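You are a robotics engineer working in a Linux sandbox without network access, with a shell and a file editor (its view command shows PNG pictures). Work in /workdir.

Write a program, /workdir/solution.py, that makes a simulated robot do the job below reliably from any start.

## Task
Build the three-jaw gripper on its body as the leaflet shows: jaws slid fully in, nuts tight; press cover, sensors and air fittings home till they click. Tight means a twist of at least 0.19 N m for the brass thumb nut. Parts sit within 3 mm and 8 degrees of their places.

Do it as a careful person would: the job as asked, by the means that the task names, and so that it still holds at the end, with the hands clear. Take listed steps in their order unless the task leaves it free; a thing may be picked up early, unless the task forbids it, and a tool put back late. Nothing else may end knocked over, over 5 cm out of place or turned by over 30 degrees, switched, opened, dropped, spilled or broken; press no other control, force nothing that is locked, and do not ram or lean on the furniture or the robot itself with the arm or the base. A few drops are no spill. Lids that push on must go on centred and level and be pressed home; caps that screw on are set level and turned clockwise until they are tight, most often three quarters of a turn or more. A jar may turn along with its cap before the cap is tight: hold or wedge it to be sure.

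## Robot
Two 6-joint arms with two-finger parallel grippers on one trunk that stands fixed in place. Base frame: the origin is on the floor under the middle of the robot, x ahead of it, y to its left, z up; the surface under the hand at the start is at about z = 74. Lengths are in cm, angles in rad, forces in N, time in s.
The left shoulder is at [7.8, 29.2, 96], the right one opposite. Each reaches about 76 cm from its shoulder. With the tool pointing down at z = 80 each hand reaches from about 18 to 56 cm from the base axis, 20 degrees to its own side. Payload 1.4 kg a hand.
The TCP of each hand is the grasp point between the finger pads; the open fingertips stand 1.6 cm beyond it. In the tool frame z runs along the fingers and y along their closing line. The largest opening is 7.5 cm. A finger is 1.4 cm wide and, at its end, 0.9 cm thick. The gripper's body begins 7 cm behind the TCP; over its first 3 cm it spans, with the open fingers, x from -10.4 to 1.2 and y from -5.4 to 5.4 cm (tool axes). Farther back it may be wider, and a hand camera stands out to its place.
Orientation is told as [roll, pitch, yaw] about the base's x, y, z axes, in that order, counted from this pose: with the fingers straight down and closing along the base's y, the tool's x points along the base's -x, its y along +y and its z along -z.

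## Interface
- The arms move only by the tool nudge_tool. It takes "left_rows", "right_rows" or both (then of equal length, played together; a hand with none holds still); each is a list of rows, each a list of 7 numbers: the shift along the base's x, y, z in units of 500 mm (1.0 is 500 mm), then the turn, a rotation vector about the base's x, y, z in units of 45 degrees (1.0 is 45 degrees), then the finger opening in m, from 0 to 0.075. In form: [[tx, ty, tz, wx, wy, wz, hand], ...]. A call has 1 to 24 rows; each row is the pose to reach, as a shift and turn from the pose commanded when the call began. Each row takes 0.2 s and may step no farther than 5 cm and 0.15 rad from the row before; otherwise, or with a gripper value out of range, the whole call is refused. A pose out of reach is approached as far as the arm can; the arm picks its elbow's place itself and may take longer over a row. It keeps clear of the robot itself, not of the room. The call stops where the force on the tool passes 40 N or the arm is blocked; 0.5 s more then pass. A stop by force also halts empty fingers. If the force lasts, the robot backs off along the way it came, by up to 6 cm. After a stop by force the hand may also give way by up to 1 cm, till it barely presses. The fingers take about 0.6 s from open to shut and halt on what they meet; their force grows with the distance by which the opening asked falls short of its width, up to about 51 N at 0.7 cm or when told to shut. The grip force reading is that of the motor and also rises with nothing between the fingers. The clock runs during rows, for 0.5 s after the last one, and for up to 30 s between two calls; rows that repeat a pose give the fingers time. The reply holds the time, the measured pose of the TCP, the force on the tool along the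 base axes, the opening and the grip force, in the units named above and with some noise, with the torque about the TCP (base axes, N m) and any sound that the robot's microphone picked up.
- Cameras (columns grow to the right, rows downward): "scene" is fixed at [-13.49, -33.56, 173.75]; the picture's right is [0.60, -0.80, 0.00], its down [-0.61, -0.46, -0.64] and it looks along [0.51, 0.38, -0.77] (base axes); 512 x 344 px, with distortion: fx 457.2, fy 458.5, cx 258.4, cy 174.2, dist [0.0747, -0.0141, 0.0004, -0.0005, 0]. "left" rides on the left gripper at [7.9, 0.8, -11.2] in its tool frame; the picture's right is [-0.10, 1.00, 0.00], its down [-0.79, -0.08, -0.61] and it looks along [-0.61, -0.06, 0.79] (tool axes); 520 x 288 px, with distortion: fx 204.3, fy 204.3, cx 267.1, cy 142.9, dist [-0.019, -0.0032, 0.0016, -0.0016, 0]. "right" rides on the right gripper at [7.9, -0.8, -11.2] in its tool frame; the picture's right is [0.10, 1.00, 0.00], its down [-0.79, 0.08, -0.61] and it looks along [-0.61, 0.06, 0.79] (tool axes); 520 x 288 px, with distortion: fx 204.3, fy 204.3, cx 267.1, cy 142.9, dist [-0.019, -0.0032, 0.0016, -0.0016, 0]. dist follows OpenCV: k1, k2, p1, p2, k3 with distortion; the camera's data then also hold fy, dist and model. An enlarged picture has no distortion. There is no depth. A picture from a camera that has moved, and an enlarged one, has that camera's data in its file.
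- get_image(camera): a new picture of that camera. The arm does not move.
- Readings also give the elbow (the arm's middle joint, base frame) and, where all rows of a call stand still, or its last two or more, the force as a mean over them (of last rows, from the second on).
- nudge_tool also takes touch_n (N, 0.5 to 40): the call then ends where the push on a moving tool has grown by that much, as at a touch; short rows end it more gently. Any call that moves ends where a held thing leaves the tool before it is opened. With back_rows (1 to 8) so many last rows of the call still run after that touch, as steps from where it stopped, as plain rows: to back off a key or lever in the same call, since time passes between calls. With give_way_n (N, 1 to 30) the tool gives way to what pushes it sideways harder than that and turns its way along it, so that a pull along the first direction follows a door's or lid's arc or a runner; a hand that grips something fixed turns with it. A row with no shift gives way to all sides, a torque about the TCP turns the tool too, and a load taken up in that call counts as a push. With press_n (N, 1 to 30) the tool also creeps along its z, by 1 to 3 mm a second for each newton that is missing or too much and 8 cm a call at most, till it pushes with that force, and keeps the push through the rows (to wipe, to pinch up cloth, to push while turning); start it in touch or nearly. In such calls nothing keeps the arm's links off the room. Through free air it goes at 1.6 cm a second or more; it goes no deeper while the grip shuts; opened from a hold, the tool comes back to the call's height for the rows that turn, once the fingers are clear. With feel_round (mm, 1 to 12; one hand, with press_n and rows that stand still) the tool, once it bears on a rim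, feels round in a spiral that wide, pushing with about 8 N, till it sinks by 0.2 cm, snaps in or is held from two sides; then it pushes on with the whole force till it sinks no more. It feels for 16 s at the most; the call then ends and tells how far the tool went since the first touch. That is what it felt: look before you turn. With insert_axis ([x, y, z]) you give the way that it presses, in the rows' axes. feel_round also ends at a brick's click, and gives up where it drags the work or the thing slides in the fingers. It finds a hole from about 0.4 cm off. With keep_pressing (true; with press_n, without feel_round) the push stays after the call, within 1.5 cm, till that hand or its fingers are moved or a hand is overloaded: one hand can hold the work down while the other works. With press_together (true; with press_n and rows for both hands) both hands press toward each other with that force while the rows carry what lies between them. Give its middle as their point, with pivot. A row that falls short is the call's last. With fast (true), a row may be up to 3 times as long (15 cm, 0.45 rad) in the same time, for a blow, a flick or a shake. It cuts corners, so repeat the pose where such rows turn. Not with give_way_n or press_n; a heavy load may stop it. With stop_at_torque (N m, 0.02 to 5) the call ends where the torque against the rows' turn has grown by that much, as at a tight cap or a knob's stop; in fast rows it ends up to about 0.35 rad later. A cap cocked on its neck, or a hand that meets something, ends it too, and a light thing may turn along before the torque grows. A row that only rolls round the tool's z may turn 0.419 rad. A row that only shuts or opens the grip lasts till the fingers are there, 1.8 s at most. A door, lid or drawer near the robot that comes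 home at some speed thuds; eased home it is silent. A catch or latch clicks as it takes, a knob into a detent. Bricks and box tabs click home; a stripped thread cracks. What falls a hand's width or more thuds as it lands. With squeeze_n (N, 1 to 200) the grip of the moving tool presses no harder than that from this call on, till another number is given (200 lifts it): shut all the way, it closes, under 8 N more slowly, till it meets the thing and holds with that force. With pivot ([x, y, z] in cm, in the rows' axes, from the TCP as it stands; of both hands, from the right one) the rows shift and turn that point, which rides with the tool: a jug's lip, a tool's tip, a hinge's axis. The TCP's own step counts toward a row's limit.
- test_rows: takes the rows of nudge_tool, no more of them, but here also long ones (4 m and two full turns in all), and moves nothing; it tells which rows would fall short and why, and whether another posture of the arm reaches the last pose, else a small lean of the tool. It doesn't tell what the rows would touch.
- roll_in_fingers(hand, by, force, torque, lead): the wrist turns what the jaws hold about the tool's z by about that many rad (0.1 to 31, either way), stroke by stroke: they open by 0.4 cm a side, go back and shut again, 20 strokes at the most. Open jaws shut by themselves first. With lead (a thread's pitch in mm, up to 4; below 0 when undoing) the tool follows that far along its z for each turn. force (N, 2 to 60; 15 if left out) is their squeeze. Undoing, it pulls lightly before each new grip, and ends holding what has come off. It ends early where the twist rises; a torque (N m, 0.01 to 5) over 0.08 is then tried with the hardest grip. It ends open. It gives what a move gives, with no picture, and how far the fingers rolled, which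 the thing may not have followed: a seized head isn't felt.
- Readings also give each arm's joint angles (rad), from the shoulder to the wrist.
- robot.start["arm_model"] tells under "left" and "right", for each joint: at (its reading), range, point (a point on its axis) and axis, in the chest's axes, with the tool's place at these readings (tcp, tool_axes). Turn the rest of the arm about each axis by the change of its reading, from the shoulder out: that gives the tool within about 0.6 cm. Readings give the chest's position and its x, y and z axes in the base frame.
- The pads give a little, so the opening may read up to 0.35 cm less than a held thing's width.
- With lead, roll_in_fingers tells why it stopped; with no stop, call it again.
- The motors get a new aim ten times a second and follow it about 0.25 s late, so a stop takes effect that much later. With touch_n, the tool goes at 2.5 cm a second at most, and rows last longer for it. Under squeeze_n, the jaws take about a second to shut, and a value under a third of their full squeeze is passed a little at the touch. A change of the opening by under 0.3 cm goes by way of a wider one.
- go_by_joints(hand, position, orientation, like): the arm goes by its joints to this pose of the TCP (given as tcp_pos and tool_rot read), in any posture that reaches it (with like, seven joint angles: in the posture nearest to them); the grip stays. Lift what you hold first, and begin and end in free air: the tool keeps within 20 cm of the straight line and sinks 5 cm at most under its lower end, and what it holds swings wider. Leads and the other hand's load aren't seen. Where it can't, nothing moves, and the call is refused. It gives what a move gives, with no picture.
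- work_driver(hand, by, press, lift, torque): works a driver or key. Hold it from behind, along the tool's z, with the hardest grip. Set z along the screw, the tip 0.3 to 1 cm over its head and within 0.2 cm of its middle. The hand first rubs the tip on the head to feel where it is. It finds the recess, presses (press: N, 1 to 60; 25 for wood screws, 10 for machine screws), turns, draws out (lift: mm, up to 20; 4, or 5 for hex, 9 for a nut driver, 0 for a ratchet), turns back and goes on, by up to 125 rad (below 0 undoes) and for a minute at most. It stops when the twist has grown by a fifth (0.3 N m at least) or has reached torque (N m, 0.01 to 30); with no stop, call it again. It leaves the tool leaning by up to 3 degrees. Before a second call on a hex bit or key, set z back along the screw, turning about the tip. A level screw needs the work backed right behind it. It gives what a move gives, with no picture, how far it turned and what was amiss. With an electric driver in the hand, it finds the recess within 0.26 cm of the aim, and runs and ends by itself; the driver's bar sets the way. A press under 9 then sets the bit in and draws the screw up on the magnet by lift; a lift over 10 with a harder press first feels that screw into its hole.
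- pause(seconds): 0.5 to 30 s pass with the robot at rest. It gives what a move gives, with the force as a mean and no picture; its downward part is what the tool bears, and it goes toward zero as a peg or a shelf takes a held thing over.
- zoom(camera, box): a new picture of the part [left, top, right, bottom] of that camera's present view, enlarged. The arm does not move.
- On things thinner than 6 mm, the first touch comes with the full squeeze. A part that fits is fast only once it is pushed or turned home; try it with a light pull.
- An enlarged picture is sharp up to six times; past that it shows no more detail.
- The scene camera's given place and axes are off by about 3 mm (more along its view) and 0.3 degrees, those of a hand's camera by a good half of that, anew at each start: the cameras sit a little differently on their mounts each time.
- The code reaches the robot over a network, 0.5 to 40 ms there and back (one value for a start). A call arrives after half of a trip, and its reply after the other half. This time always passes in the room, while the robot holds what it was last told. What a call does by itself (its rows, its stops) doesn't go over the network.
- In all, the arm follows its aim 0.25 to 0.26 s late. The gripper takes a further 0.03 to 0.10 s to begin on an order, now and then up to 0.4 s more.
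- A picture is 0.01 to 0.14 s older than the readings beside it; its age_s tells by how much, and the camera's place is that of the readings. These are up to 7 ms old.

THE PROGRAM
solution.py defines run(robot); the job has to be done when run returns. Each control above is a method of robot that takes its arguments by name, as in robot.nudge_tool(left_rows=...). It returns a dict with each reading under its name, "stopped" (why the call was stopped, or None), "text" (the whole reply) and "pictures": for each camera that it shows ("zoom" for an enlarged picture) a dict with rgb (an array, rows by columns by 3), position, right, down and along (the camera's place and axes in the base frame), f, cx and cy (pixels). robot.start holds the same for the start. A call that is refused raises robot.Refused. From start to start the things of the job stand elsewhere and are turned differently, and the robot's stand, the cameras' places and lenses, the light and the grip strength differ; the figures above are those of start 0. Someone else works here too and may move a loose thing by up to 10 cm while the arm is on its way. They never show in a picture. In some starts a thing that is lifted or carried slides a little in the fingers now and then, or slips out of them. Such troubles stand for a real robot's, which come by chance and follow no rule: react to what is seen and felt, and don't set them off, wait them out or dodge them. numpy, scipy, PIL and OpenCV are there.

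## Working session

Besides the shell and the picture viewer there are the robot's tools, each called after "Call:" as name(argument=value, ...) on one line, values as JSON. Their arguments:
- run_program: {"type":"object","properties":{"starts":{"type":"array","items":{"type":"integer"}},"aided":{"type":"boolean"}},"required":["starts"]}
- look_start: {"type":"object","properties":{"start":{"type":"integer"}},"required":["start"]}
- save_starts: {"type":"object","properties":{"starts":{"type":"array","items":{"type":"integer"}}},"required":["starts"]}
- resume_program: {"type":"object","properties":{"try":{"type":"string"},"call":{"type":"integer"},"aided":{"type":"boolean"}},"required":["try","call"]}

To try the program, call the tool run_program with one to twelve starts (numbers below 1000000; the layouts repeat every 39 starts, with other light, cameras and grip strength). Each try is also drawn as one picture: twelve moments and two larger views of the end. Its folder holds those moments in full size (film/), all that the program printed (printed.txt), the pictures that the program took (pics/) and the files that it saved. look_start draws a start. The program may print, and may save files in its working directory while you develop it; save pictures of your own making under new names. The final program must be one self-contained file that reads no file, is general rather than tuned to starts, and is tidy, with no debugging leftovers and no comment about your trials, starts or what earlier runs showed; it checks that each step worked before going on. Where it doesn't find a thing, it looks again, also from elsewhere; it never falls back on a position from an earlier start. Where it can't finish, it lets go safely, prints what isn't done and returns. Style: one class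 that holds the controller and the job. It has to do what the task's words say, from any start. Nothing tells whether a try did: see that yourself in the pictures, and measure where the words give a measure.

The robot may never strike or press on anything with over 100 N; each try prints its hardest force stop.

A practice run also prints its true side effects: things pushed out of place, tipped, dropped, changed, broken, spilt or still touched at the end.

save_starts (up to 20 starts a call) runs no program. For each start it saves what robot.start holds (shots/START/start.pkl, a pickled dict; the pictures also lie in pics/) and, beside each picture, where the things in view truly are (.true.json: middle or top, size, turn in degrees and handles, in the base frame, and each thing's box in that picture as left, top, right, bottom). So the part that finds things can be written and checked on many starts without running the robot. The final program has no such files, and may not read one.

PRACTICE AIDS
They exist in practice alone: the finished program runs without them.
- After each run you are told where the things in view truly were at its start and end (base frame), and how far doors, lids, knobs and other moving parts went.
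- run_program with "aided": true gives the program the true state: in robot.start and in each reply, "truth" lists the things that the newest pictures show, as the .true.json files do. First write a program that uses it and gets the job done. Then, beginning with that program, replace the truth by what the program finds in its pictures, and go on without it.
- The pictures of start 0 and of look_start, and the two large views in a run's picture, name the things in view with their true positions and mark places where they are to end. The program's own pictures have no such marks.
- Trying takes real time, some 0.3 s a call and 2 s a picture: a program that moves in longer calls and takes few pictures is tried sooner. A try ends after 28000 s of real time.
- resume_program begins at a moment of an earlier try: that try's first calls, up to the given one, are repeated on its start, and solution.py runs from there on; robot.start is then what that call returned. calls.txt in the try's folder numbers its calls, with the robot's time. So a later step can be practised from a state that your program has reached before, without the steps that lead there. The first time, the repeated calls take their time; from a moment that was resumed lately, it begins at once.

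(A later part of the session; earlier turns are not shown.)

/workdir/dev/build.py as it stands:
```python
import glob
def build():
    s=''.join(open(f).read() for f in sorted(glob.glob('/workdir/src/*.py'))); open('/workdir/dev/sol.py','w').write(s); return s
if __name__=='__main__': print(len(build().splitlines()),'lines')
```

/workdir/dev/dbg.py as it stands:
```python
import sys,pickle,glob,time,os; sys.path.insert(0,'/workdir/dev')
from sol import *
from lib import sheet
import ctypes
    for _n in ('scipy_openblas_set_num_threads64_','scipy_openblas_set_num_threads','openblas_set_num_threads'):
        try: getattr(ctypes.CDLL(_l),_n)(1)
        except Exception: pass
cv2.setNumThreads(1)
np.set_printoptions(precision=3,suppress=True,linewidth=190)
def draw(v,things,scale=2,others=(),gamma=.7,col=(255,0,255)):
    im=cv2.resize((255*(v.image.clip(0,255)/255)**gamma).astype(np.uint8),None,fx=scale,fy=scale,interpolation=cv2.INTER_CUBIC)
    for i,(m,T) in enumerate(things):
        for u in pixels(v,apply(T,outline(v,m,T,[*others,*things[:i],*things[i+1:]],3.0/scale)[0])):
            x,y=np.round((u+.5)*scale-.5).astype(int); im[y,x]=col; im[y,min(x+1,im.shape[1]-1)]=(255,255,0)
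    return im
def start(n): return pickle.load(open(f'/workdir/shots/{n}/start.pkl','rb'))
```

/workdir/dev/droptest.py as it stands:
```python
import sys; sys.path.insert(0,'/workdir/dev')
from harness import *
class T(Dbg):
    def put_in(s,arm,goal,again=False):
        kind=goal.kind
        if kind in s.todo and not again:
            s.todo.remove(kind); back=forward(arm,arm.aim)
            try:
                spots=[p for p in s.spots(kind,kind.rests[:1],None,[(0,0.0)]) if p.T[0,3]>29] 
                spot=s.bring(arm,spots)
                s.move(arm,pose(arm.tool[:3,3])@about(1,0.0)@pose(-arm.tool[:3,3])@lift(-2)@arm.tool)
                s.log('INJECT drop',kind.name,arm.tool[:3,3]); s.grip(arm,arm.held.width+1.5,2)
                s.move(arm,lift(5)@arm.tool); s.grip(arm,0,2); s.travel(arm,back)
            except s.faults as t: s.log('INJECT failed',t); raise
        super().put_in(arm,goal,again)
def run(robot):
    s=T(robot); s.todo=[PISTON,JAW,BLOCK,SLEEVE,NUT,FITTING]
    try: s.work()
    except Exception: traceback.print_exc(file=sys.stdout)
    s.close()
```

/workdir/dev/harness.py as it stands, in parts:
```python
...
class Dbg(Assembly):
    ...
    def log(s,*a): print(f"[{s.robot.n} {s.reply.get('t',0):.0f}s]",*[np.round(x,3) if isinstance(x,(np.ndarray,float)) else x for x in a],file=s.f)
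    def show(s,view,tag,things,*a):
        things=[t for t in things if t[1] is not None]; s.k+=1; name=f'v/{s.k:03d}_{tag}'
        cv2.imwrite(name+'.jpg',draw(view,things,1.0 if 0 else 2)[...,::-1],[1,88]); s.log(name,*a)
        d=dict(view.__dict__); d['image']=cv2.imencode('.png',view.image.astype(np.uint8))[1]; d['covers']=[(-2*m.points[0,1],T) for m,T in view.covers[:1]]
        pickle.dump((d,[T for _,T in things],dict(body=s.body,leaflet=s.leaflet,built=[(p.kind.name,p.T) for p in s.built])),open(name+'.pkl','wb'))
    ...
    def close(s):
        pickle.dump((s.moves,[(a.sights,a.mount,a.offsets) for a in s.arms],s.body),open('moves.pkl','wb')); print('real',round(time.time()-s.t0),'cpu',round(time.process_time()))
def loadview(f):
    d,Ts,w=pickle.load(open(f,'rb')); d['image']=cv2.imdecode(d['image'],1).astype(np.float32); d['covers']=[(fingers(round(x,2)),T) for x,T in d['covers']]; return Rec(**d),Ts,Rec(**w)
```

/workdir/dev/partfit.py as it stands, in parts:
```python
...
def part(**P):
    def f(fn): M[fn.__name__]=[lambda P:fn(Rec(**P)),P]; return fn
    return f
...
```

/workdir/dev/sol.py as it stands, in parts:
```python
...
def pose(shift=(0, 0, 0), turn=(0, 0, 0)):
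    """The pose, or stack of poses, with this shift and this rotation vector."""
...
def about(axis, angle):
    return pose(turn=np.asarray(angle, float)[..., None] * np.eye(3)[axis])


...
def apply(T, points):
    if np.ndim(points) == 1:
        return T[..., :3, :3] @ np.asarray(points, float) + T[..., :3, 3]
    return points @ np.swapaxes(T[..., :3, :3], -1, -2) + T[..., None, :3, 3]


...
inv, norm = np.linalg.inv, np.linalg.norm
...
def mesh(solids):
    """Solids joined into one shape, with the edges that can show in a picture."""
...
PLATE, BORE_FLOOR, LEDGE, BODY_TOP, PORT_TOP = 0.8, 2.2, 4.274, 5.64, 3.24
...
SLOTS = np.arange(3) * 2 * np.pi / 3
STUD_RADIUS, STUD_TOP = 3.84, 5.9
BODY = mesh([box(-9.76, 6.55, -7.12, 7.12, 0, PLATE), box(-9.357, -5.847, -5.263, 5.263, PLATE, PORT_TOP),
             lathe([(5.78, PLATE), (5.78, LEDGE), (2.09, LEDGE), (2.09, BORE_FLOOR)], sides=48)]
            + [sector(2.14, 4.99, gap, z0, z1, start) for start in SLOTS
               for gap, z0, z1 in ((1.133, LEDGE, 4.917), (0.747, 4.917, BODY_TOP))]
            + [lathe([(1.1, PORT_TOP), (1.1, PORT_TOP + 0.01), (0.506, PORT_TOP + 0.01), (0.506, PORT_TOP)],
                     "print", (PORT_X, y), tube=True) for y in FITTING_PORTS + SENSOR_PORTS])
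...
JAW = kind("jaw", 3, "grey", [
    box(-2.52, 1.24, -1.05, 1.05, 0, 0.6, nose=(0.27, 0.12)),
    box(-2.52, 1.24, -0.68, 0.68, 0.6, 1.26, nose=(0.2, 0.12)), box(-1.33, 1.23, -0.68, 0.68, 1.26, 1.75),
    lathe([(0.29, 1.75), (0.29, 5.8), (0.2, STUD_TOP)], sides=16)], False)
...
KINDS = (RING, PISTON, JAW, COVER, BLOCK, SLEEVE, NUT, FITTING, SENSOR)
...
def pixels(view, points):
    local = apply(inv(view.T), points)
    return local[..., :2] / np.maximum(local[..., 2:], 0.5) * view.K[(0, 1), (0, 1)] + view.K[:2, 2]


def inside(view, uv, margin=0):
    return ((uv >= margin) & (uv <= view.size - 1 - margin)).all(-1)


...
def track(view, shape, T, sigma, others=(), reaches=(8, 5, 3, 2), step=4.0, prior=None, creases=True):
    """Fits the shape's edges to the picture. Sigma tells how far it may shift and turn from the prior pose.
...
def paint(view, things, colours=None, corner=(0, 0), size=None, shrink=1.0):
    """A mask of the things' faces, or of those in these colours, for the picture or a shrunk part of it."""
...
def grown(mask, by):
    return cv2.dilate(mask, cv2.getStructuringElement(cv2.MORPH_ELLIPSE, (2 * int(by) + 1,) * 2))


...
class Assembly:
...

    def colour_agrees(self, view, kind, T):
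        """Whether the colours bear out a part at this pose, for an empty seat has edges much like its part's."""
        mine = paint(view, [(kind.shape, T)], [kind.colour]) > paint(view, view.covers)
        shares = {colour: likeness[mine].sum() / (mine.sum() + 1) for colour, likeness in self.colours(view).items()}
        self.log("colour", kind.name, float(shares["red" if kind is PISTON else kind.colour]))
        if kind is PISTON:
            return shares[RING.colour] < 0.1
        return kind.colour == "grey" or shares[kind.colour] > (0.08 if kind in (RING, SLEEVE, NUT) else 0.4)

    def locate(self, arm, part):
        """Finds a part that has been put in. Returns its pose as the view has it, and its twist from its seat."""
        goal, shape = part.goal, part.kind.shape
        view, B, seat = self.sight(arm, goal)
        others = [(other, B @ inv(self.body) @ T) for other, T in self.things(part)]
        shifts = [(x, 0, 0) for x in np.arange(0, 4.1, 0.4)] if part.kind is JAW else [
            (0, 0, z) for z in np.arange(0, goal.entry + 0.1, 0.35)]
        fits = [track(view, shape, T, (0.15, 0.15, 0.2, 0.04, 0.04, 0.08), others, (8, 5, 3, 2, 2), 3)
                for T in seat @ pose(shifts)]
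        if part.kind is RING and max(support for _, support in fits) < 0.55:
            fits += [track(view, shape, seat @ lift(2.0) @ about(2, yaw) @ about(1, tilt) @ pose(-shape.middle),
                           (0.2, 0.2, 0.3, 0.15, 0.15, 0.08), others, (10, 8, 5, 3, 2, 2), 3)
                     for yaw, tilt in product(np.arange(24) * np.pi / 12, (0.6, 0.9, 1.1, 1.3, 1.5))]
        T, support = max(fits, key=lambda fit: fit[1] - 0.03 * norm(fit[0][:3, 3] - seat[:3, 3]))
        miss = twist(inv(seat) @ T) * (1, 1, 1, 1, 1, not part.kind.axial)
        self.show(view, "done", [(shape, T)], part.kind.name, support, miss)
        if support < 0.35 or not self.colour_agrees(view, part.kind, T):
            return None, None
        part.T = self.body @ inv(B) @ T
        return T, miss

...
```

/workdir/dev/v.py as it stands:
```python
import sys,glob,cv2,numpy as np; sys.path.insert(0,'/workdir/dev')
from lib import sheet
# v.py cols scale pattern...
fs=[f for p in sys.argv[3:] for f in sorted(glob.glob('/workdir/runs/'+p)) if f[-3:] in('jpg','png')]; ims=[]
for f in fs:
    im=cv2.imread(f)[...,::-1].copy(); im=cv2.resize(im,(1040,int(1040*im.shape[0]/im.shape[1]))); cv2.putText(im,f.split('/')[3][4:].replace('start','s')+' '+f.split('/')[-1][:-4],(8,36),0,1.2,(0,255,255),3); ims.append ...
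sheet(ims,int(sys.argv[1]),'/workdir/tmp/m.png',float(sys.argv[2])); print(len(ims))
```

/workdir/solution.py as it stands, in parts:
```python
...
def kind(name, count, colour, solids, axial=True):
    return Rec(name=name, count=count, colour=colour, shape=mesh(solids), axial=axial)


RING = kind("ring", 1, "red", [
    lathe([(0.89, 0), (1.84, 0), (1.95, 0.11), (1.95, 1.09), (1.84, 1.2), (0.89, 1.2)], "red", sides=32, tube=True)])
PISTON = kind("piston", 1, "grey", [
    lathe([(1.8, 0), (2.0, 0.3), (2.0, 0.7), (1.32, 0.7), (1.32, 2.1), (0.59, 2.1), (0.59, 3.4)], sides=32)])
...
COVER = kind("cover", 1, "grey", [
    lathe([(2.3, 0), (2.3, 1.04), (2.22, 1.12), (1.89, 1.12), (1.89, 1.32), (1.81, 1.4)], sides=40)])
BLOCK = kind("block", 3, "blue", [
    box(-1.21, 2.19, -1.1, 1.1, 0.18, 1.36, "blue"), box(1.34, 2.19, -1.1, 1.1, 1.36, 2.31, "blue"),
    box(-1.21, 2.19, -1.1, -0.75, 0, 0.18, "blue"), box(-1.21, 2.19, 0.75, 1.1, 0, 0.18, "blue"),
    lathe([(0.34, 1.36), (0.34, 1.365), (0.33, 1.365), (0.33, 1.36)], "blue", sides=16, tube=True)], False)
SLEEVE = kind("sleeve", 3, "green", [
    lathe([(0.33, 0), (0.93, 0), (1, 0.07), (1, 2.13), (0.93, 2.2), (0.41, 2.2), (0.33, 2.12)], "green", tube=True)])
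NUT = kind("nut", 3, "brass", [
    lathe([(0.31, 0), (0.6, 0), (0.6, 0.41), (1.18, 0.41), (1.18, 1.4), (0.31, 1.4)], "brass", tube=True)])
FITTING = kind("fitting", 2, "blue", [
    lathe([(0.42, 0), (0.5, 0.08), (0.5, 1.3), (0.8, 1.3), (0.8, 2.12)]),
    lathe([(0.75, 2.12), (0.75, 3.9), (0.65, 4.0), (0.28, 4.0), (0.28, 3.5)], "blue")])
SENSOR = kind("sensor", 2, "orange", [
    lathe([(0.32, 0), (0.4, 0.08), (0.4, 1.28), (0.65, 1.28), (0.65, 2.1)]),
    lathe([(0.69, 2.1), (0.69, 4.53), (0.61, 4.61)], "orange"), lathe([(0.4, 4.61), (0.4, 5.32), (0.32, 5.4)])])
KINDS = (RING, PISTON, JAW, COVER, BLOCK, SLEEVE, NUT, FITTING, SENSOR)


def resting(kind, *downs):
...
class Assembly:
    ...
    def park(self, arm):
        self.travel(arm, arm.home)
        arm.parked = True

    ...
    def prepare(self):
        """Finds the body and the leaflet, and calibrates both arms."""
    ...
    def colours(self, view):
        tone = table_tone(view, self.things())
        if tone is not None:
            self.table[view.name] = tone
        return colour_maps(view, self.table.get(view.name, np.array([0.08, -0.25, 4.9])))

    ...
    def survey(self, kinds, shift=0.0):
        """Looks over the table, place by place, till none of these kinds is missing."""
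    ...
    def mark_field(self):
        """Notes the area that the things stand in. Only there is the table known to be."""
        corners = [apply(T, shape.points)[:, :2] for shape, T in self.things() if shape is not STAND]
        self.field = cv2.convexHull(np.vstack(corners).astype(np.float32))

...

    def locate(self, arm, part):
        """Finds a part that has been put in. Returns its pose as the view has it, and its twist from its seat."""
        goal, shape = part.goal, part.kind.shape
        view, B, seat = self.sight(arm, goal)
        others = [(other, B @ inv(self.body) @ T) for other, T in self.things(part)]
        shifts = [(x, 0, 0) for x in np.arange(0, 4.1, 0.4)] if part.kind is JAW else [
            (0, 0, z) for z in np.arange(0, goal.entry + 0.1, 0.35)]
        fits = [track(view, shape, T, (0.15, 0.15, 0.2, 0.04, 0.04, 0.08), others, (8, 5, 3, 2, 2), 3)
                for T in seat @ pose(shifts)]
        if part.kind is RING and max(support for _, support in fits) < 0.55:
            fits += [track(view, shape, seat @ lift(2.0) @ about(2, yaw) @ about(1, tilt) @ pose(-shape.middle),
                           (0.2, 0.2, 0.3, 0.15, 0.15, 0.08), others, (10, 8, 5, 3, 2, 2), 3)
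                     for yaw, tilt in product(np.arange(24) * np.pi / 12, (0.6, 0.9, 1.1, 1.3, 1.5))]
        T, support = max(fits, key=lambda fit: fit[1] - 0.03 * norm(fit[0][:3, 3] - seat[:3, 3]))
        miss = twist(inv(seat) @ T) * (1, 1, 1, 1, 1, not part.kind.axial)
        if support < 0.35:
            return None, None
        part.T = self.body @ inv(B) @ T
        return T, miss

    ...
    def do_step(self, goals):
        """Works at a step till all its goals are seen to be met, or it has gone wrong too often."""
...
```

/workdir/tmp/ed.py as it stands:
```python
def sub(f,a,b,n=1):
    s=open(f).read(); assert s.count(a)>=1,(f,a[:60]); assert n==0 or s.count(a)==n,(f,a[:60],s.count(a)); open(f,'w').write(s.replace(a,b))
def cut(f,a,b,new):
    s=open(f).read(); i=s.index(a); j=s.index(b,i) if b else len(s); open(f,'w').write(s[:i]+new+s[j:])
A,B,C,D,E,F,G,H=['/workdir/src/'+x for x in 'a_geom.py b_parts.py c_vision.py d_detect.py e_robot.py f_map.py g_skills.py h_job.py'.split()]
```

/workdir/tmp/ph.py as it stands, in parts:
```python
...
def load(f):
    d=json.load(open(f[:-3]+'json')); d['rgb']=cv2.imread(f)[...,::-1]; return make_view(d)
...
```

View /workdir/tmp/m.png

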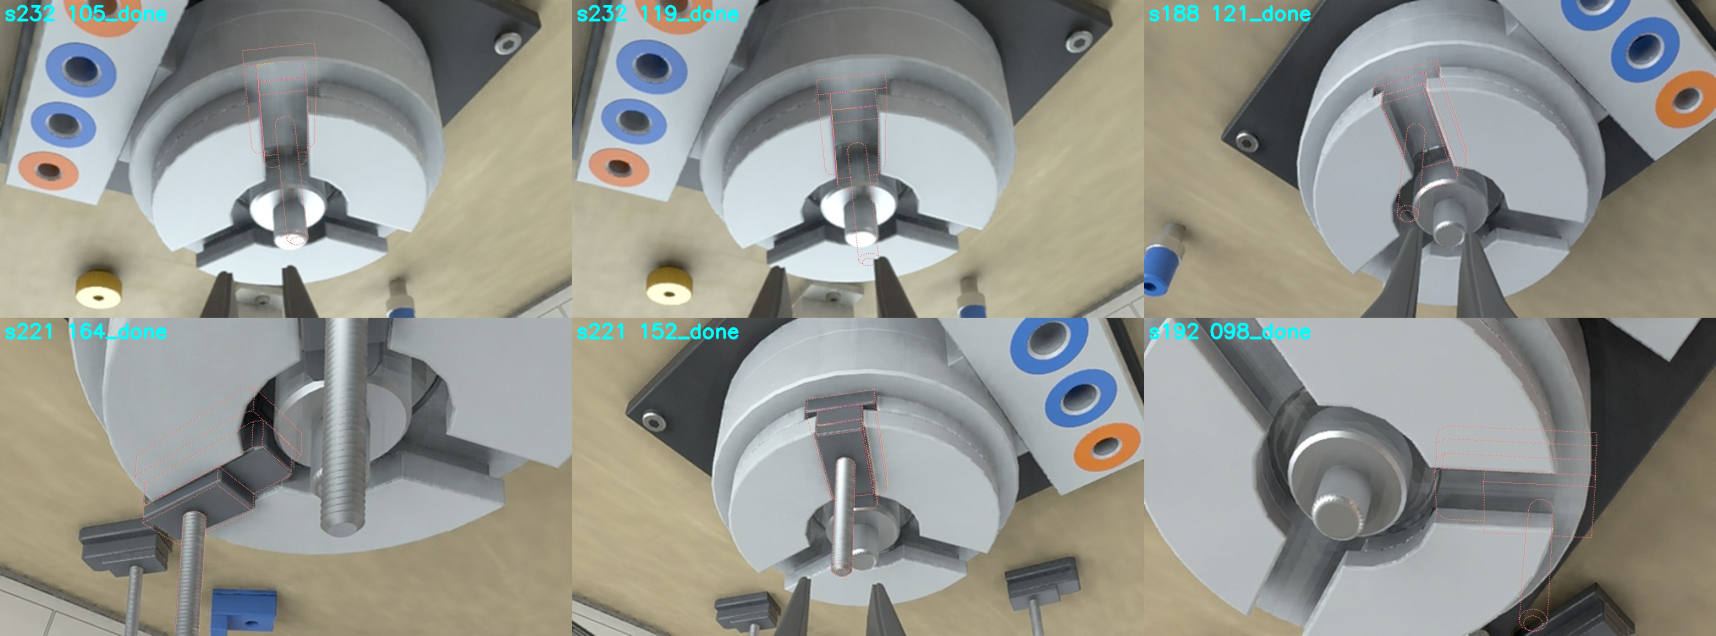

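```bash
cd /workdir; python3 dev/build.py; cat > tmp/jawabs.py <<'EOF'
import sys; sys.path.insert(0,'/workdir/dev')
from harness import *
from multiprocessing import Pool
cv2.setNumThreads(1)
K={k.name:k for k in KINDS}
SEATS=about(2, SLOTS) @ pose((STUD_RADIUS, 0, LEDGE))
STUD=mesh(JAW.shape.solids[-1:])
def fit(view,seat,others):
    fits=[track(view,JAW.shape,T,(0.15,0.15,0.2,0.04,0.04,0.08),others,(8,5,3,2,2),3) for T in seat@pose([(x,0,0) for x in np.arange(0,4.1,0.4)])]
    return max(fits,key=lambda f:f[1]-0.03*norm(f[0][:3,3]-seat[:3,3]))
def extra(view,T,B,others):
    st=track(view,STUD,T,(0.001,)*6,others,(2,),3)[1]
    g=np.log(view.image.mean(2)+8)
    foot=mesh(JAW.shape.solids[2:3])
    cov=grown(paint(view,view.covers+[(STUD,T)]+[o for o in others if o[0] is not BODY]),3)
    m=paint(view,[(foot,T)])>cov
    b=paint(view,[(mesh(BODY.solids[3:9]),B)])>np.maximum(cov,paint(view,[(JAW.shape,T)]))
    return st,(np.median(g[m])-np.percentile(g[b],60)) if m.sum()>20 and b.sum()>20 else np.nan
def job(a):
    run,name,kn=a
    view,Ts,w=loadview(f'{run}/{name}.pkl')
    pv,pT,_=loadview(sorted(f for f in glob.glob(f'{run}/v/*_body.pkl') if int(f.split('/')[-1].split('_')[0])<int(name[2:].split('_')[0]))[-1]); B=pT[0]
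    sh=B@inv(w.body); built=[(K[n].shape,sh@t) for n,t in w.built]; out=[]
    for k,S in enumerate(SEATS):
        seat=B@S
        there=[o for o in built if o[0] is JAW.shape and norm(o[1][:3,3]-seat[:3,3])<2]
        mine=kn=='jaw' and norm(Ts[0][:3,3]-seat[:3,3])<2.5
        if there and not mine: continue
        if not inside(view,pixels(view,apply(seat,np.array([(0,0,0),(0,0,2.0)])))).all(): continue
        others=[(BODY,B)]+[o for o in built if not any(o is t for t in there)]
        T,s=fit(view,seat,others)
        out.append((run[5:],name,k,bool(mine),s,*extra(view,T,B,others)))
    return out
jobs=[]
for run in sorted(glob.glob('runs/04[3679]_start*')):
    for l in open(run+'/log.txt'):
        if '_done ' in l:
            p=l.split('] ',1)[1].split()
            if p[1] in('jaw','piston'): jobs.append((run,p[0],p[1]))
print(len(jobs))
res=sum(Pool(4).map(job,jobs),[]); pickle.dump(res,open('tmp/jawabs.pkl','wb'))
np.set_printoptions(precision=2,suppress=True,linewidth=200)
P=[r for r in res if r[3] and not (r[0].startswith('049') and r[4]<0.45)]; A=[r for r in res if r not in P]
for n,R in(('present',P),('absent',A)):
    X=np.array([r[4:] for r in R]); print(n,len(R))
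    for j,c in enumerate(('support','stud','dark')):
        x=np.sort(X[:,j][np.isfinite(X[:,j])]); print('  ',c,x[:8],np.median(x).round(2),x[-8:])
print(sorted([(round(r[4],2),round(r[5],2),round(r[6],2),r[0],r[1]) for r in A])[-10:])
print(sorted([(round(r[4],2),round(r[5],2),round(r[6],2),r[0],r[1]) for r in P])[:8])
EOF
nproc; time python3 tmp/jawabs.py
```

```text
2106 lines
2
184
present 119
   support [0.5  0.55 0.56 0.57 0.58 0.59 0.59 0.59] 0.74 [0.86 0.86 0.87 0.87 0.87 0.88 0.9  0.9 ]
   stud [0.39 0.44 0.45 0.5  0.51 0.51 0.52 0.52] 0.8 [0.91 0.92 0.92 0.92 0.93 0.94 0.95 0.95]
   dark [-1.39 -1.25 -1.22 -1.09 -1.04 -1.02 -1.   -1.  ] -0.88 [-0.59 -0.56 -0.53 -0.52 -0.48 -0.39 -0.35 -0.33]
absent 296
   support [0.12 0.13 0.14 0.14 0.14 0.14 0.15 0.15] 0.31 [0.57 0.59 0.61 0.62 0.62 0.62 0.66 0.7 ]
   stud [0. 0. 0. 0. 0. 0. 0. 0.] 0.13 [0.45 0.45 0.46 0.5  0.5  0.51 0.89 0.89]
   dark [-0.9  -0.83 -0.82 -0.8  -0.79 -0.79 -0.77 -0.77] -0.49 [-0.17 -0.16 -0.16 -0.16 -0.15 -0.13 -0.12 -0.09]
[(0.55, 0.12, np.float32(-0.2), '047_start170', 'v/124_done'), (0.56, 0.32, np.float32(-0.68), '046_start164', 'v/084_done'), (0.57, 0.18, np.float32(-0.34), '049_start192', 'v/116_done'), (0.59, 0.18, np.float32(-0.28), '046_start162', 'v/093_done'), (0.61, 0.27, np.float32(-0.66), '043_start141', 'v/072_done'), (0.62, 0.0, nan, '047_start183', 'v/130_done'), (0.62, 0.22, np.float32(-0.33), '046_start156', 'v/109_done'), (0.62, 0.3, np.float32(-0.32), '043_start145', 'v/112_done'), (0.66, 0.22, np.float32(-0.18), '046_start165', 'v/110_done'), (0.7, 0.0, nan, '043_start134', 'v/095_done')]
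[(0.5, 0.85, np.float32(-0.82), '049_start221', 'v/164_done'), (0.55, 0.6, np.float32(-0.87), '047_start173', 'v/119_done'), (0.56, 0.52, np.float32(-0.61), '046_start182', 'v/101_done'), (0.57, 0.39, np.float32(-0.9), '047_start170', 'v/124_done'), (0.58, 0.58, np.float32(-0.9), '043_start146', 'v/131_done'), (0.59, 0.5, np.float32(-0.88), '046_start127', 'v/110_done'), (0.59, 0.66, np.float32(-0.92), '043_start132', 'v/099_done'), (0.59, 0.69, np.float32(-0.8), '047_start179', 'v/115_done')]
real	0m38.247s
user	1m15.133s
sys	0m0.247s
```

```bash
cd /workdir; cat > tmp/j2.py <<'EOF'
import pickle,numpy as np
res=pickle.load(open('tmp/jawabs.pkl','rb'))
P=[r for r in res if r[3] and not (r[0].startswith('049') and r[4]<0.45)]; A=[r for r in res if r not in P]
f=lambda r:(round(r[4],2),round(r[5],2),round(float(r[6]),2),r[0],r[1],r[2])
print('absent by stud'); [print(f(r)) for r in sorted(A,key=lambda r:-r[5])[:16]]
print('absent by sum'); [print(f(r)) for r in sorted(A,key=lambda r:-r[5]-r[4])[:10]]
print('present by sum'); [print(f(r)) for r in sorted(P,key=lambda r:r[5]+r[4])[:6]]
print('drop cases'); [print(f(r)) for r in A if r[3]]
EOF
python3 tmp/j2.py
```

```text
absent by stud
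(0.51, 0.89, -0.35, '049_start192', 'v/090_done', 0)
(0.36, 0.89, -0.74, '049_start221', 'v/133_done', 2)
(0.42, 0.51, -0.2, '049_start192', 'v/128_done', 0)
(0.26, 0.5, -0.63, '049_start221', 'v/079_done', 1)
(0.43, 0.5, -0.3, '046_start164', 'v/115_done', 0)
(0.45, 0.46, -0.27, '047_start166', 'v/092_done', 0)
(0.35, 0.45, -0.27, '049_start221', 'v/152_done', 0)
(0.32, 0.45, -0.26, '049_start221', 'v/075_done', 2)
(0.31, 0.44, -0.58, '049_start192', 'v/116_done', 1)
(0.35, 0.44, -0.25, '049_start192', 'v/090_done', 2)
(0.34, 0.42, -0.31, '049_start232', 'v/111_done', 2)
(0.46, 0.41, -0.23, '043_start142', 'v/101_done', 0)
(0.32, 0.4, -0.7, '043_start146', 'v/097_done', 2)
(0.33, 0.39, -0.32, '046_start127', 'v/097_done', 0)
(0.38, 0.39, -0.41, '047_start183', 'v/111_done', 2)
(0.36, 0.38, -0.62, '043_start136', 'v/087_done', 1)
absent by sum
(0.51, 0.89, -0.35, '049_start192', 'v/090_done', 0)
(0.36, 0.89, -0.74, '049_start221', 'v/133_done', 2)
(0.43, 0.5, -0.3, '046_start164', 'v/115_done', 0)
(0.42, 0.51, -0.2, '049_start192', 'v/128_done', 0)
(0.62, 0.3, -0.32, '043_start145', 'v/112_done', 0)
(0.45, 0.46, -0.27, '047_start166', 'v/092_done', 0)
(0.66, 0.22, -0.18, '046_start165', 'v/110_done', 0)
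(0.56, 0.32, -0.68, '046_start164', 'v/084_done', 1)
(0.61, 0.27, -0.66, '043_start141', 'v/072_done', 0)
(0.46, 0.41, -0.23, '043_start142', 'v/101_done', 0)
present by sum
(0.57, 0.39, -0.9, '047_start170', 'v/124_done', 2)
(0.61, 0.44, -0.82, '043_start142', 'v/130_done', 0)
(0.56, 0.52, -0.61, '046_start182', 'v/101_done', 2)
(0.59, 0.5, -0.88, '046_start127', 'v/110_done', 2)
(0.66, 0.45, -0.8, '043_start135', 'v/116_done', 2)
(0.61, 0.51, -0.83, '043_start139', 'v/108_done', 2)
drop cases
(0.4, 0.29, -0.53, '049_start188', 'v/121_done', 2)
(0.19, 0.25, -0.59, '049_start192', 'v/098_done', 1)
(0.23, 0.08, -0.71, '049_start192', 'v/100_done', 1)
(0.19, 0.07, -0.52, '049_start192', 'v/102_done', 1)
(0.16, 0.07, -0.74, '049_start221', 'v/133_done', 1)
(0.21, 0.08, -0.77, '049_start221', 'v/135_done', 1)
(0.18, 0.17, -0.54, '049_start221', 'v/137_done', 1)
(0.26, 0.21, -0.79, '049_start232', 'v/103_done', 1)
(0.39, 0.29, -0.59, '049_start232', 'v/105_done', 1)
(0.29, 0.2, -0.83, '049_start232', 'v/109_done', 1)
(0.37, 0.25, -0.59, '049_start232', 'v/111_done', 1)
(0.25, 0.21, -0.8, '049_start232', 'v/117_done', 1)
(0.39, 0.25, nan, '049_start232', 'v/119_done', 1)
```

```bash
cd /workdir; cat > tmp/j3.py <<'EOF'
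import pickle,numpy as np
res=pickle.load(open('tmp/absent.pkl','rb'))
np.set_printoptions(precision=2,suppress=True,linewidth=200)
for k in ('cover',):
    P=np.array([r[3] for r in res if r[2]==k]); print(k,len(P),'present',np.sort(P))
    A=np.array([r[6:9] for r in res if len(r)>5 and r[5]==k],float); print('absent',np.sort(A[:,0]))
EOF
python3 tmp/j3.py; grep -h "_done jaw" runs/0[234]*_start*/log.txt | awk '{print $5}' | sort -n | head -40 | tr '\n' ' '; echo; grep -c "_done jaw" runs/0[234]*_start*/log.txt | awk -F: '{s+=$2} END {print s}'; grep -H "_done jaw 0\.[34]" runs/0[234]*_start*/log.txt | cut -c1-140;  grep -H "_done cover 0\.[0-4]" runs/0[34]*_start*/log.txt | cut -c1-140
```

```text
cover 0 present []
absent [0.13 0.13 0.15 0.15 0.15 0.15 0.15 0.16 0.16 0.16 0.16 0.17 0.17 0.18 0.18 0.19 0.19 0.19 0.19 0.19 0.2  0.2  0.2  0.2  0.21 0.21 0.22 0.22 0.22 0.24 0.24 0.26 0.27 0.27 0.27 0.31]
0.16 0.163 0.167 0.178 0.178 0.184 0.188 0.191 0.193 0.202 0.204 0.205 0.208 0.209 0.234 0.247 0.26 0.271 0.272 0.287 0.289 0.295 0.306 0.368 0.373 0.389 0.389 0.39 0.402 0.429 0.448 0.484 0.496 0.5 0.502 0.505 0.509 0.533 0.54 0.545 
381
runs/030_start12/log.txt:[291 426s] v/143_done jaw 0.496 [ 0.028 -0.051 -0.152  0.027  0.001 -0.016]
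runs/037_start44/log.txt:[239 342s] v/079_done jaw 0.389 [ 0.016 -0.022  0.089  0.025 -0.023  0.002]
runs/037_start44/log.txt:[737 1234s] v/154_done jaw 0.306 [-0.025  0.02  -0.174 -0.028  0.032  0.009]
runs/037_start49/log.txt:[261 372s] v/088_done jaw 0.373 [-0.003  0.018  0.015  0.011 -0.003 -0.001]
runs/037_start65/log.txt:[192 296s] v/048_done jaw 0.484 [ 0.751 -0.016  0.152  0.005  0.018 -0.005]
runs/037_start65/log.txt:[361 587s] v/076_done jaw 0.448 [ 0.104 -0.008 -0.028  0.014 -0.016 -0.022]
runs/037_start75/log.txt:[695 1006s] v/210_done jaw 0.429 [ 0.349  0.008 -0.069 -0.025 -0.007  0.008]
runs/049_start188/log.txt:[309 355s] v/121_done jaw 0.402 [-0.01  -0.043  0.007 -0.01   0.004  0.005]
runs/049_start232/log.txt:[245 261s] v/105_done jaw 0.389 [ 1.227  0.067  0.002  0.024 -0.006 -0.006]
runs/049_start232/log.txt:[259 274s] v/111_done jaw 0.368 [ 1.247  0.068  0.023  0.023 -0.003 -0.017]
runs/049_start232/log.txt:[277 293s] v/119_done jaw 0.39 [ 0.049  0.076  0.055  0.027  0.005 -0.007]
runs/036_start52/log.txt:[400 498s] v/188_done cover 0.434 [-0.021 -0.018  0.186 -0.064  0.016  0.   ]
runs/038_start77/log.txt:[339 424s] v/141_done cover 0.446 [-0.041 -0.033  0.18   0.033  0.046  0.   ]
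runs/043_start137/log.txt:[389 498s] v/155_done cover 0.473 [-0.007 -0.038  0.044 -0.029 -0.022 -0.   ]
runs/043_start140/log.txt:[331 401s] v/147_done cover 0.461 [-0.069  0.018  0.065  0.036 -0.006 -0.   ]
```

```bash
cd /workdir; python3 dev/v.py 3 0.55 '037_start44/v/079_done*.jpg' '037_start44/v/154_done*.jpg' '037_start49/v/088_done*.jpg' '037_start65/v/048_done*.jpg' '037_start65/v/076_done*.jpg' '037_start75/v/210_done*.jpg' 2>&1 | tail -3
```

```text
6
```

View /workdir/tmp/m.png

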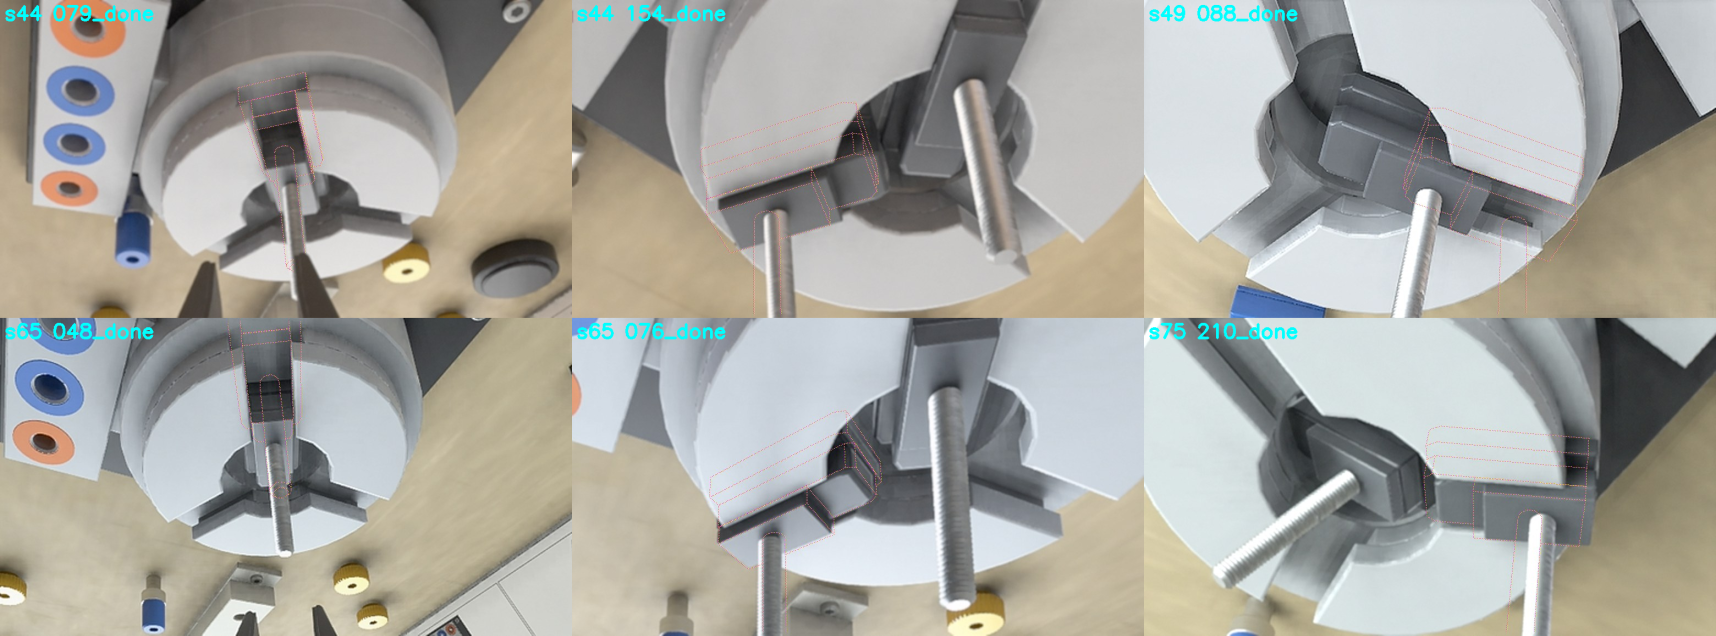

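```bash
cd /workdir/tmp; cat > p58.py <<'EOF'
from ed import *
cut(G,"    def colour_agrees(self","    def locate(self",'''    def borne_out(self, view, kind, T, support, others):
        """Whether the view bears out a part at this pose. An empty seat has edges much like its part's, so the
        colours must agree too, or a jaw's stud must show."""
        if kind is JAW:
            return support > 0.45 and track(view, STUD, T, (0.001,) * 6, others, (2,), 3)[1] > 0.33
        if support < 0.35:
            return False
        mine = paint(view, [(kind.shape, T)], [kind.colour]) > paint(view, view.covers)
        shares = {colour: likeness[mine].sum() / (mine.sum() + 1) for colour, likeness in self.colours(view).items()}
        self.log("colour", kind.name, float(shares["red" if kind is PISTON else kind.colour]))
        if kind is PISTON:
            return shares[RING.colour] < 0.1
        return kind.colour == "grey" or shares[kind.colour] > (0.08 if kind in (RING, SLEEVE, NUT) else 0.4)

''')
sub(G,"if support < 0.35 or not self.colour_agrees(view, part.kind, T):","if not self.borne_out(view, part.kind, T, support, others):")
sub(B,"KINDS = (RING, PISTON, JAW, COVER, BLOCK, SLEEVE, NUT, FITTING, SENSOR)\n","KINDS = (RING, PISTON, JAW, COVER, BLOCK, SLEEVE, NUT, FITTING, SENSOR)\nSTUD = mesh(JAW.shape.solids[-1:])\n")
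EOF
python3 p58.py; cd ..; grep -n "STUD\b" src/*.py; python3 dev/build.py; sed -n 1,60p dev/release.py
cat > dev/jawdrop.py <<'EOF'
import sys; sys.path.insert(0,'/workdir/dev')
from harness import *
import droptest
class T(droptest.T):
    def steps(s): return super().steps()[:3]
    def make_room(s,goals,steps):
        super().make_room(goals,Dbg.steps(s))
def run(robot):
    s=T(robot); s.todo=[JAW]
    try:
        s.prepare(); s.survey(KINDS); s.mark_field(); steps=s.steps()
        for goals in steps:
            s.make_room(goals,steps); s.do_step(goals)
        print('jaws done')
        for a in s.arms: s.park(a)
    except Exception: traceback.print_exc(file=sys.stdout)
    s.close()
EOF
cp dev/jawdrop.py solution.py
```

```text
src/b_parts.py:57:STUD = mesh(JAW.shape.solids[-1:])
src/g_skills.py:50:            return support > 0.45 and track(view, STUD, T, (0.001,) * 6, others, (2,), 3)[1] > 0.33
2112 lines
import ast,sys,re
sys.path.insert(0,'/workdir/dev')
from build import build
s=build(); tree=ast.parse(s); drop=set()
def dbg(e):
    if isinstance(e,ast.IfExp): return dbg(e.body)
    return isinstance(e,ast.Call) and isinstance(e.func,ast.Attribute) and e.func.attr in('show','log') and getattr(e.func.value,'id','')=='self'
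for n in ast.walk(tree):
    if isinstance(n,ast.Expr) and dbg(n.value): drop|=set(range(n.lineno,n.end_lineno+1))
    if isinstance(n,ast.FunctionDef) and n.name in('show','log'): drop|=set(range(n.lineno-1,n.end_lineno+1))
out=''.join(l for k,l in enumerate(s.splitlines(True),1) if k not in drop)
out=out.replace('rest=-1, ','')
t=ast.parse(out)
open(sys.argv[1] if len(sys.argv)>1 else '/workdir/solution.py','w').write(out)
print(len(out.splitlines()),'lines; long:',[k for k,l in enumerate(out.splitlines(),1) if len(l)>120])
# names that are never read
for f in ast.walk(t):
    if isinstance(f,ast.FunctionDef):
        st={n.id for n in ast.walk(f) if isinstance(n,ast.Name) and isinstance(n.ctx,ast.Store)}|{a.arg for a in f.args.args}
        ld={n.id for n in ast.walk(f) if isinstance(n,ast.Name) and isinstance(n.ctx,ast.Load)}
        u=st-ld-{'_','self'}
        if u: print('unused in',f.name,u)
names=re.findall(r'\w+',out)
for n in ast.walk(t):
    if isinstance(n,ast.FunctionDef) and names.count(n.name)<2: print('unused def',n.name)
for n in t.body:
    if isinstance(n,ast.Assign):
        for m in ast.walk(n.targets[0]):
            if isinstance(m,ast.Name) and names.count(m.id)<2: print('unused const',m.id)
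```

Call:
run_program(starts=[232,188])

```text
start 232: the program ran to its end; ended at 574 s after 488 calls; force stops 0; side effects: none; picture: runs/050_start232/film.png
truly, at the start (base frame, cm): red buffer ring middle [57.3, 21.1, 74.6], turned 42.0 degrees; steel piston middle [43.3, 26.5, 75.7], turned 2.0 degrees; dark steel jaw middle [59.7, 28.3, 76.9], turned -118.0 degrees; blue stepped block middle [32.5, 44.2, 75.1], turned 173.0 degrees; green grip sleeve middle [27.8, -16.5, 75.1], turned 45.0 degrees; dark steel jaw middle [26.6, 8.1, 76.9], turned 29.0 degrees; blue stepped block middle [41.2, 34.0, 75.1], turned -158.0 degrees; green grip sleeve middle [31.2, -3.2, 75.1], turned -117.0 degrees; dark steel jaw middle [36.4, 24.5, 76.9], turned 46.0 degrees; blue stepped block middle [40.6, 39.5, 75.1], turned -36.0 degrees; green grip sleeve middle [32.6, 1.3, 75.1], turned -110.0 degrees; black round cover middle [59.1, 36.3, 74.7], turned -84.0 degrees; brass thumb nut middle [40.8, -5.6, 74.7], turned 59.0 degrees; brass thumb nut middle [43.1, -17.3, 74.7], turned 15.0 degrees; brass thumb nut middle [57.8, -13.9, 74.7], turned -22.0 degrees; orange sensor middle [37.6, -25.2, 76.7], turned 144.0 degrees
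truly, at the end (base frame, cm): steel piston middle [43.9, 10.0, 79.1], turned 22.0 degrees; dark steel jaw middle [42.3, 7.2, 81.1], turned -120.0 degrees; blue stepped block middle [32.5, 44.2, 75.1], turned 173.0 degrees; green grip sleeve middle [27.8, -16.5, 75.1], turned 45.0 degrees; dark steel jaw middle [42.3, 12.9, 81.1], turned 121.0 degrees; green grip sleeve middle [31.2, -3.2, 75.1], turned -117.0 degrees; dark steel jaw middle [47.2, 10.0, 81.1], turned 1.0 degrees; green grip sleeve middle [32.6, 1.3, 75.1], turned -110.0 degrees; black round cover middle [59.1, 36.3, 74.7], turned -84.0 degrees; brass thumb nut middle [40.8, -5.6, 74.7], turned 59.0 degrees; brass thumb nut middle [43.1, -17.3, 74.7], turned 15.0 degrees; orange sensor middle [37.6, -25.2, 76.7], turned 144.0 degrees; blue air fitting middle [25.9, 2.5, 76.0], turned 149.0 degrees
Trouble: the jaw has slipped out of the fingers.
Trouble: the jaw is not in its place.
Trouble: the left arm was stopped: stopped (left hand): the held thing left the tool; the commanded pose is now the measured one.
Trouble: the jaw cannot be gripped as planned.
Trouble: the jaw cannot be gripped as planned.
jaws done
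real 838 cpu 121

start 188: the program ran to its end; ended at 462 s after 389 calls; force stops 0; side effects: none; picture: runs/050_start188/film.png
truly, at the start (base frame, cm): red buffer ring middle [25.4, 25.1, 74.6], turned -82.0 degrees; steel piston middle [33.5, -15.8, 75.7], turned 113.0 degrees; dark steel jaw middle [33.3, 17.8, 76.9], turned 98.0 degrees; blue stepped block middle [41.4, 22.8, 75.1], turned -133.0 degrees; green grip sleeve middle [44.8, -36.9, 75.1], turned 117.0 degrees; dark steel jaw middle [43.8, 27.7, 76.9], turned 1.0 degrees; blue stepped block middle [55.0, 42.5, 75.1], turned 84.0 degrees; green grip sleeve middle [23.9, -3.1, 75.1], turned 91.0 degrees; dark steel jaw middle [31.6, 7.9, 76.9], turned -27.0 degrees; blue stepped block middle [35.2, 34.4, 75.1], turned -35.0 degrees; green grip sleeve middle [60.1, -15.8, 75.1], turned -113.0 degrees; black round cover middle [53.6, 30.4, 74.7], turned -117.0 degrees; brass thumb nut middle [28.8, -34.8, 74.7], turned 27.0 degrees; brass thumb nut middle [57.8, -20.1, 74.7], turned 5.0 degrees; brass thumb nut middle [37.5, -33.3, 74.7], turned 71.0 degrees; orange sensor middle [41.6, -6.1, 77.5], turned 5.0 degrees
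truly, at the end (base frame, cm): steel piston middle [44.0, 0.0, 79.1], turned 131.0 degrees; dark steel jaw middle [42.3, -2.9, 81.1], turned -120.0 degrees; blue stepped block middle [41.4, 22.8, 75.1], turned -133.0 degrees; green grip sleeve middle [44.8, -36.9, 75.1], turned 117.0 degrees; dark steel jaw middle [42.4, 2.9, 81.1], turned 120.0 degrees; blue stepped block middle [55.0, 42.5, 75.1], turned 84.0 degrees; green grip sleeve middle [23.9, -3.1, 75.1], turned 91.0 degrees; dark steel jaw middle [47.3, 0.0, 81.1], turned 0.0 degrees; blue stepped block middle [35.2, 34.4, 75.1], turned -35.0 degrees; green grip sleeve middle [60.1, -15.8, 75.1], turned -113.0 degrees; black round cover middle [53.6, 30.4, 74.7], turned -117.0 degrees; brass thumb nut middle [28.8, -34.8, 74.7], turned 27.0 degrees; brass thumb nut middle [57.8, -20.1, 74.7], turned 5.0 degrees; brass thumb nut middle [37.5, -33.3, 74.7], turned 71.0 degrees; orange sensor middle [27.9, 1.7, 76.7], turned 72.0 degrees; orange sensor middle [61.5, -35.7, 76.7], turned -103.0 degrees
Trouble: the jaw has slipped out of the fingers.
Trouble: the jaw is not in its place.
jaws done
real 650 cpu 75
```

```bash
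cd /workdir; for r in 232 188; do grep -E "INJECT|_done jaw|TROUBLE|STEP DONE" runs/050_start$r/log.txt | cut -c1-150; done; python3 dev/release.py; cp solution.py tmp/release_051.py; rm -rf tmp/src_051; cp -r src tmp/src_051; grep -n -E "self\.(log|show)|open\(|import " solution.py; diff tmp/release_048.py solution.py; python3 -c "print([(s,s%39) for s in range(234,290)])"
```

```text
[133 140s] STEP DONE ring
[165 175s] STEP DONE piston
[185 199s] INJECT drop jaw [44.468 26.777 81.258]
[190 204s] TROUBLE the jaw has slipped out of the fingers
[198 211s] v/090_done jaw 0.263 [-0.025  0.122 -0.046  0.014 -0.003  0.007]
[201 214s] v/092_done jaw 0.405 [ 0.434  0.058  0.11   0.016  0.028 -0.005]
[204 219s] v/094_done jaw 0.236 [-0.06   0.005 -0.025 -0.012 -0.002 -0.025]
[204 219s] TROUBLE the jaw is not in its place
[227 243s] TROUBLE the left arm was stopped: stopped (left hand): the held thing left the tool; the commanded pose is now the measured one
[271 295s] v/121_done jaw 0.64 [-0.029  0.034  0.038 -0.026  0.021  0.016]
[276 299s] TROUBLE the jaw cannot be gripped as planned
[321 355s] v/140_done jaw 0.721 [-0.01  -0.029 -0.042 -0.001  0.002 -0.003]
[411 475s] TROUBLE the jaw cannot be gripped as planned
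[484 568s] v/209_done jaw 0.689 [ 0.08   0.056 -0.175 -0.001  0.007 -0.004]
[484 568s] STEP DONE jaw
[194 211s] STEP DONE ring
[225 246s] STEP DONE piston
[246 273s] INJECT drop jaw [ 40.157 -16.726  81.136]
[251 280s] TROUBLE the jaw has slipped out of the fingers
[258 286s] v/106_done jaw 0.39 [-0.023 -0.047  0.014 -0.012  0.022  0.01 ]
[261 290s] v/108_done jaw 0.27 [-0.04  -0.058 -0.032 -0.033 -0.015 -0.047]
[264 294s] v/110_done jaw 0.336 [ 0.755  0.077 -0.039  0.018  0.002 -0.   ]
[264 294s] TROUBLE the jaw is not in its place
[305 348s] v/125_done jaw 0.715 [ 0.02  -0.035 -0.133  0.009  0.015  0.016]
[342 400s] v/138_done jaw 0.833 [-0.044  0.034 -0.097 -0.003 -0.006  0.009]
[385 455s] v/153_done jaw 0.669 [ 0.113  0.058 -0.17   0.001 -0.007 -0.012]
[385 455s] STEP DONE jaw
2070 lines; long: []
unused def run
unused def __init__
7:from contextlib import suppress
8:from functools import lru_cache
9:from itertools import product
10:from types import SimpleNamespace
12:import cv2
13:import numpy as np
14:from scipy.optimize import least_squares
15:from scipy.spatial.transform import Rotation
327a328
> STUD = mesh(JAW.shape.solids[-1:])
1366,1367c1367,1372
<         self.move(arm, aside @ forward(arm, arm.aim), lift(0.5) @ aim, speed=5)
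<         self.reach(arm, aim)
---
>         tips = apply(aim, hand_points(round(arm.opening, 1)))[:, 2].min() - TABLE
>         clear = lift(0.4 - tips) @ aim if tips < 0.05 else aim  # the fingertips are not to be shaken on the table
>         self.move(arm, aside @ forward(arm, arm.aim), lift(0.5) @ clear, speed=5)
>         self.reach(arm, clear)
>         if clear is not aim:
>             self.move(arm, aim, speed=1.5)
1389a1395,1404
>     def still_held(self, arm):
>         if arm.held and arm.width < min(arm.held.width - 0.45, 0.5 * arm.held.width):
>             arm.held = None
>         return arm.held is not None
> 
>     def check_grip(self, arm):
>         name = arm.held.kind.name
>         if not self.still_held(arm):
>             raise Trouble(f"the {name} has slipped out of the fingers")
> 
1393a1409
>         self.check_grip(arm)
1395,1396d1410
<         if not self.still_held(arm):
<             raise Trouble(f"the {held.kind.name} has slipped out of the fingers")
1441a1456
>         self.check_grip(arm)
1567a1583,1595
>     def borne_out(self, view, kind, T, support, others):
>         """Whether the view bears out a part at this pose. An empty seat has edges much like its part's, so the
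>         colours must agree too, or a jaw's stud must show."""
>         if kind is JAW:
>             return support > 0.45 and track(view, STUD, T, (0.001,) * 6, others, (2,), 3)[1] > 0.33
>         if support < 0.35:
>             return False
>         mine = paint(view, [(kind.shape, T)], [kind.colour]) > paint(view, view.covers)
>         shares = {colour: likeness[mine].sum() / (mine.sum() + 1) for colour, likeness in self.colours(view).items()}
>         if kind is PISTON:
>             return shares[RING.colour] < 0.1
>         return kind.colour == "grey" or shares[kind.colour] > (0.08 if kind in (RING, SLEEVE, NUT) else 0.4)
> 
1583c1611
<         if support < 0.35:
---
>         if not self.borne_out(view, part.kind, T, support, others):
1851c1879
<         goal = part.goal
---
>         goal, miss = part.goal, None
1854,1855c1882,1885
<             T, miss = self.locate(arm, part)
<             if T is not None or goal.clicked:
---
>             T, seen = self.locate(arm, part)
>             miss = miss if T is None else seen
>             seated = T is not None and norm(miss[:3]) < 0.3 and norm(miss[3:]) < 0.13
>             if goal.clicked or seated or T is not None and goal.skill != self.lower_in:
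1857c1887
<         else:
---
>         if miss is None and not goal.clicked:
1862,1863c1892
<         if goal.clicked or part.kind is JAW or part.tight or (
<                 goal.skill != self.press_in and norm(miss[:3]) < 0.3 and norm(miss[3:]) < 0.13):
---
>         if goal.clicked or part.kind is JAW or part.tight or seated and goal.skill != self.press_in:
1904,1908d1932
< 
<     def still_held(self, arm):
<         if arm.held and arm.width < min(arm.held.width - 0.45, 0.5 * arm.held.width):
<             arm.held = None
<         return arm.held is not None
[(234, 0), (235, 1), (236, 2), (237, 3), (238, 4), (239, 5), (240, 6), (241, 7), (242, 8), (243, 9), (244, 10), (245, 11), (246, 12), (247, 13), (248, 14), (249, 15), (250, 16), (251, 17), (252, 18), (253, 19), (254, 20), (255, 21), (256, 22), (257, 23), (258, 24), (259, 25), (260, 26), (261, 27), (262, 28), (263, 29), (264, 30), (265, 31), (266, 32), (267, 33), (268, 34), (269, 35), (270, 36), (271, 37), (272, 38), (273, 0), (274, 1), (275, 2), (276, 3), (277, 4), (278, 5), (279, 6), (280, 7), (281, 8), (282, 9), (283, 10), (284, 11), (285, 12), (286, 13), (287, 14), (288, 15), (289, 16)]
```

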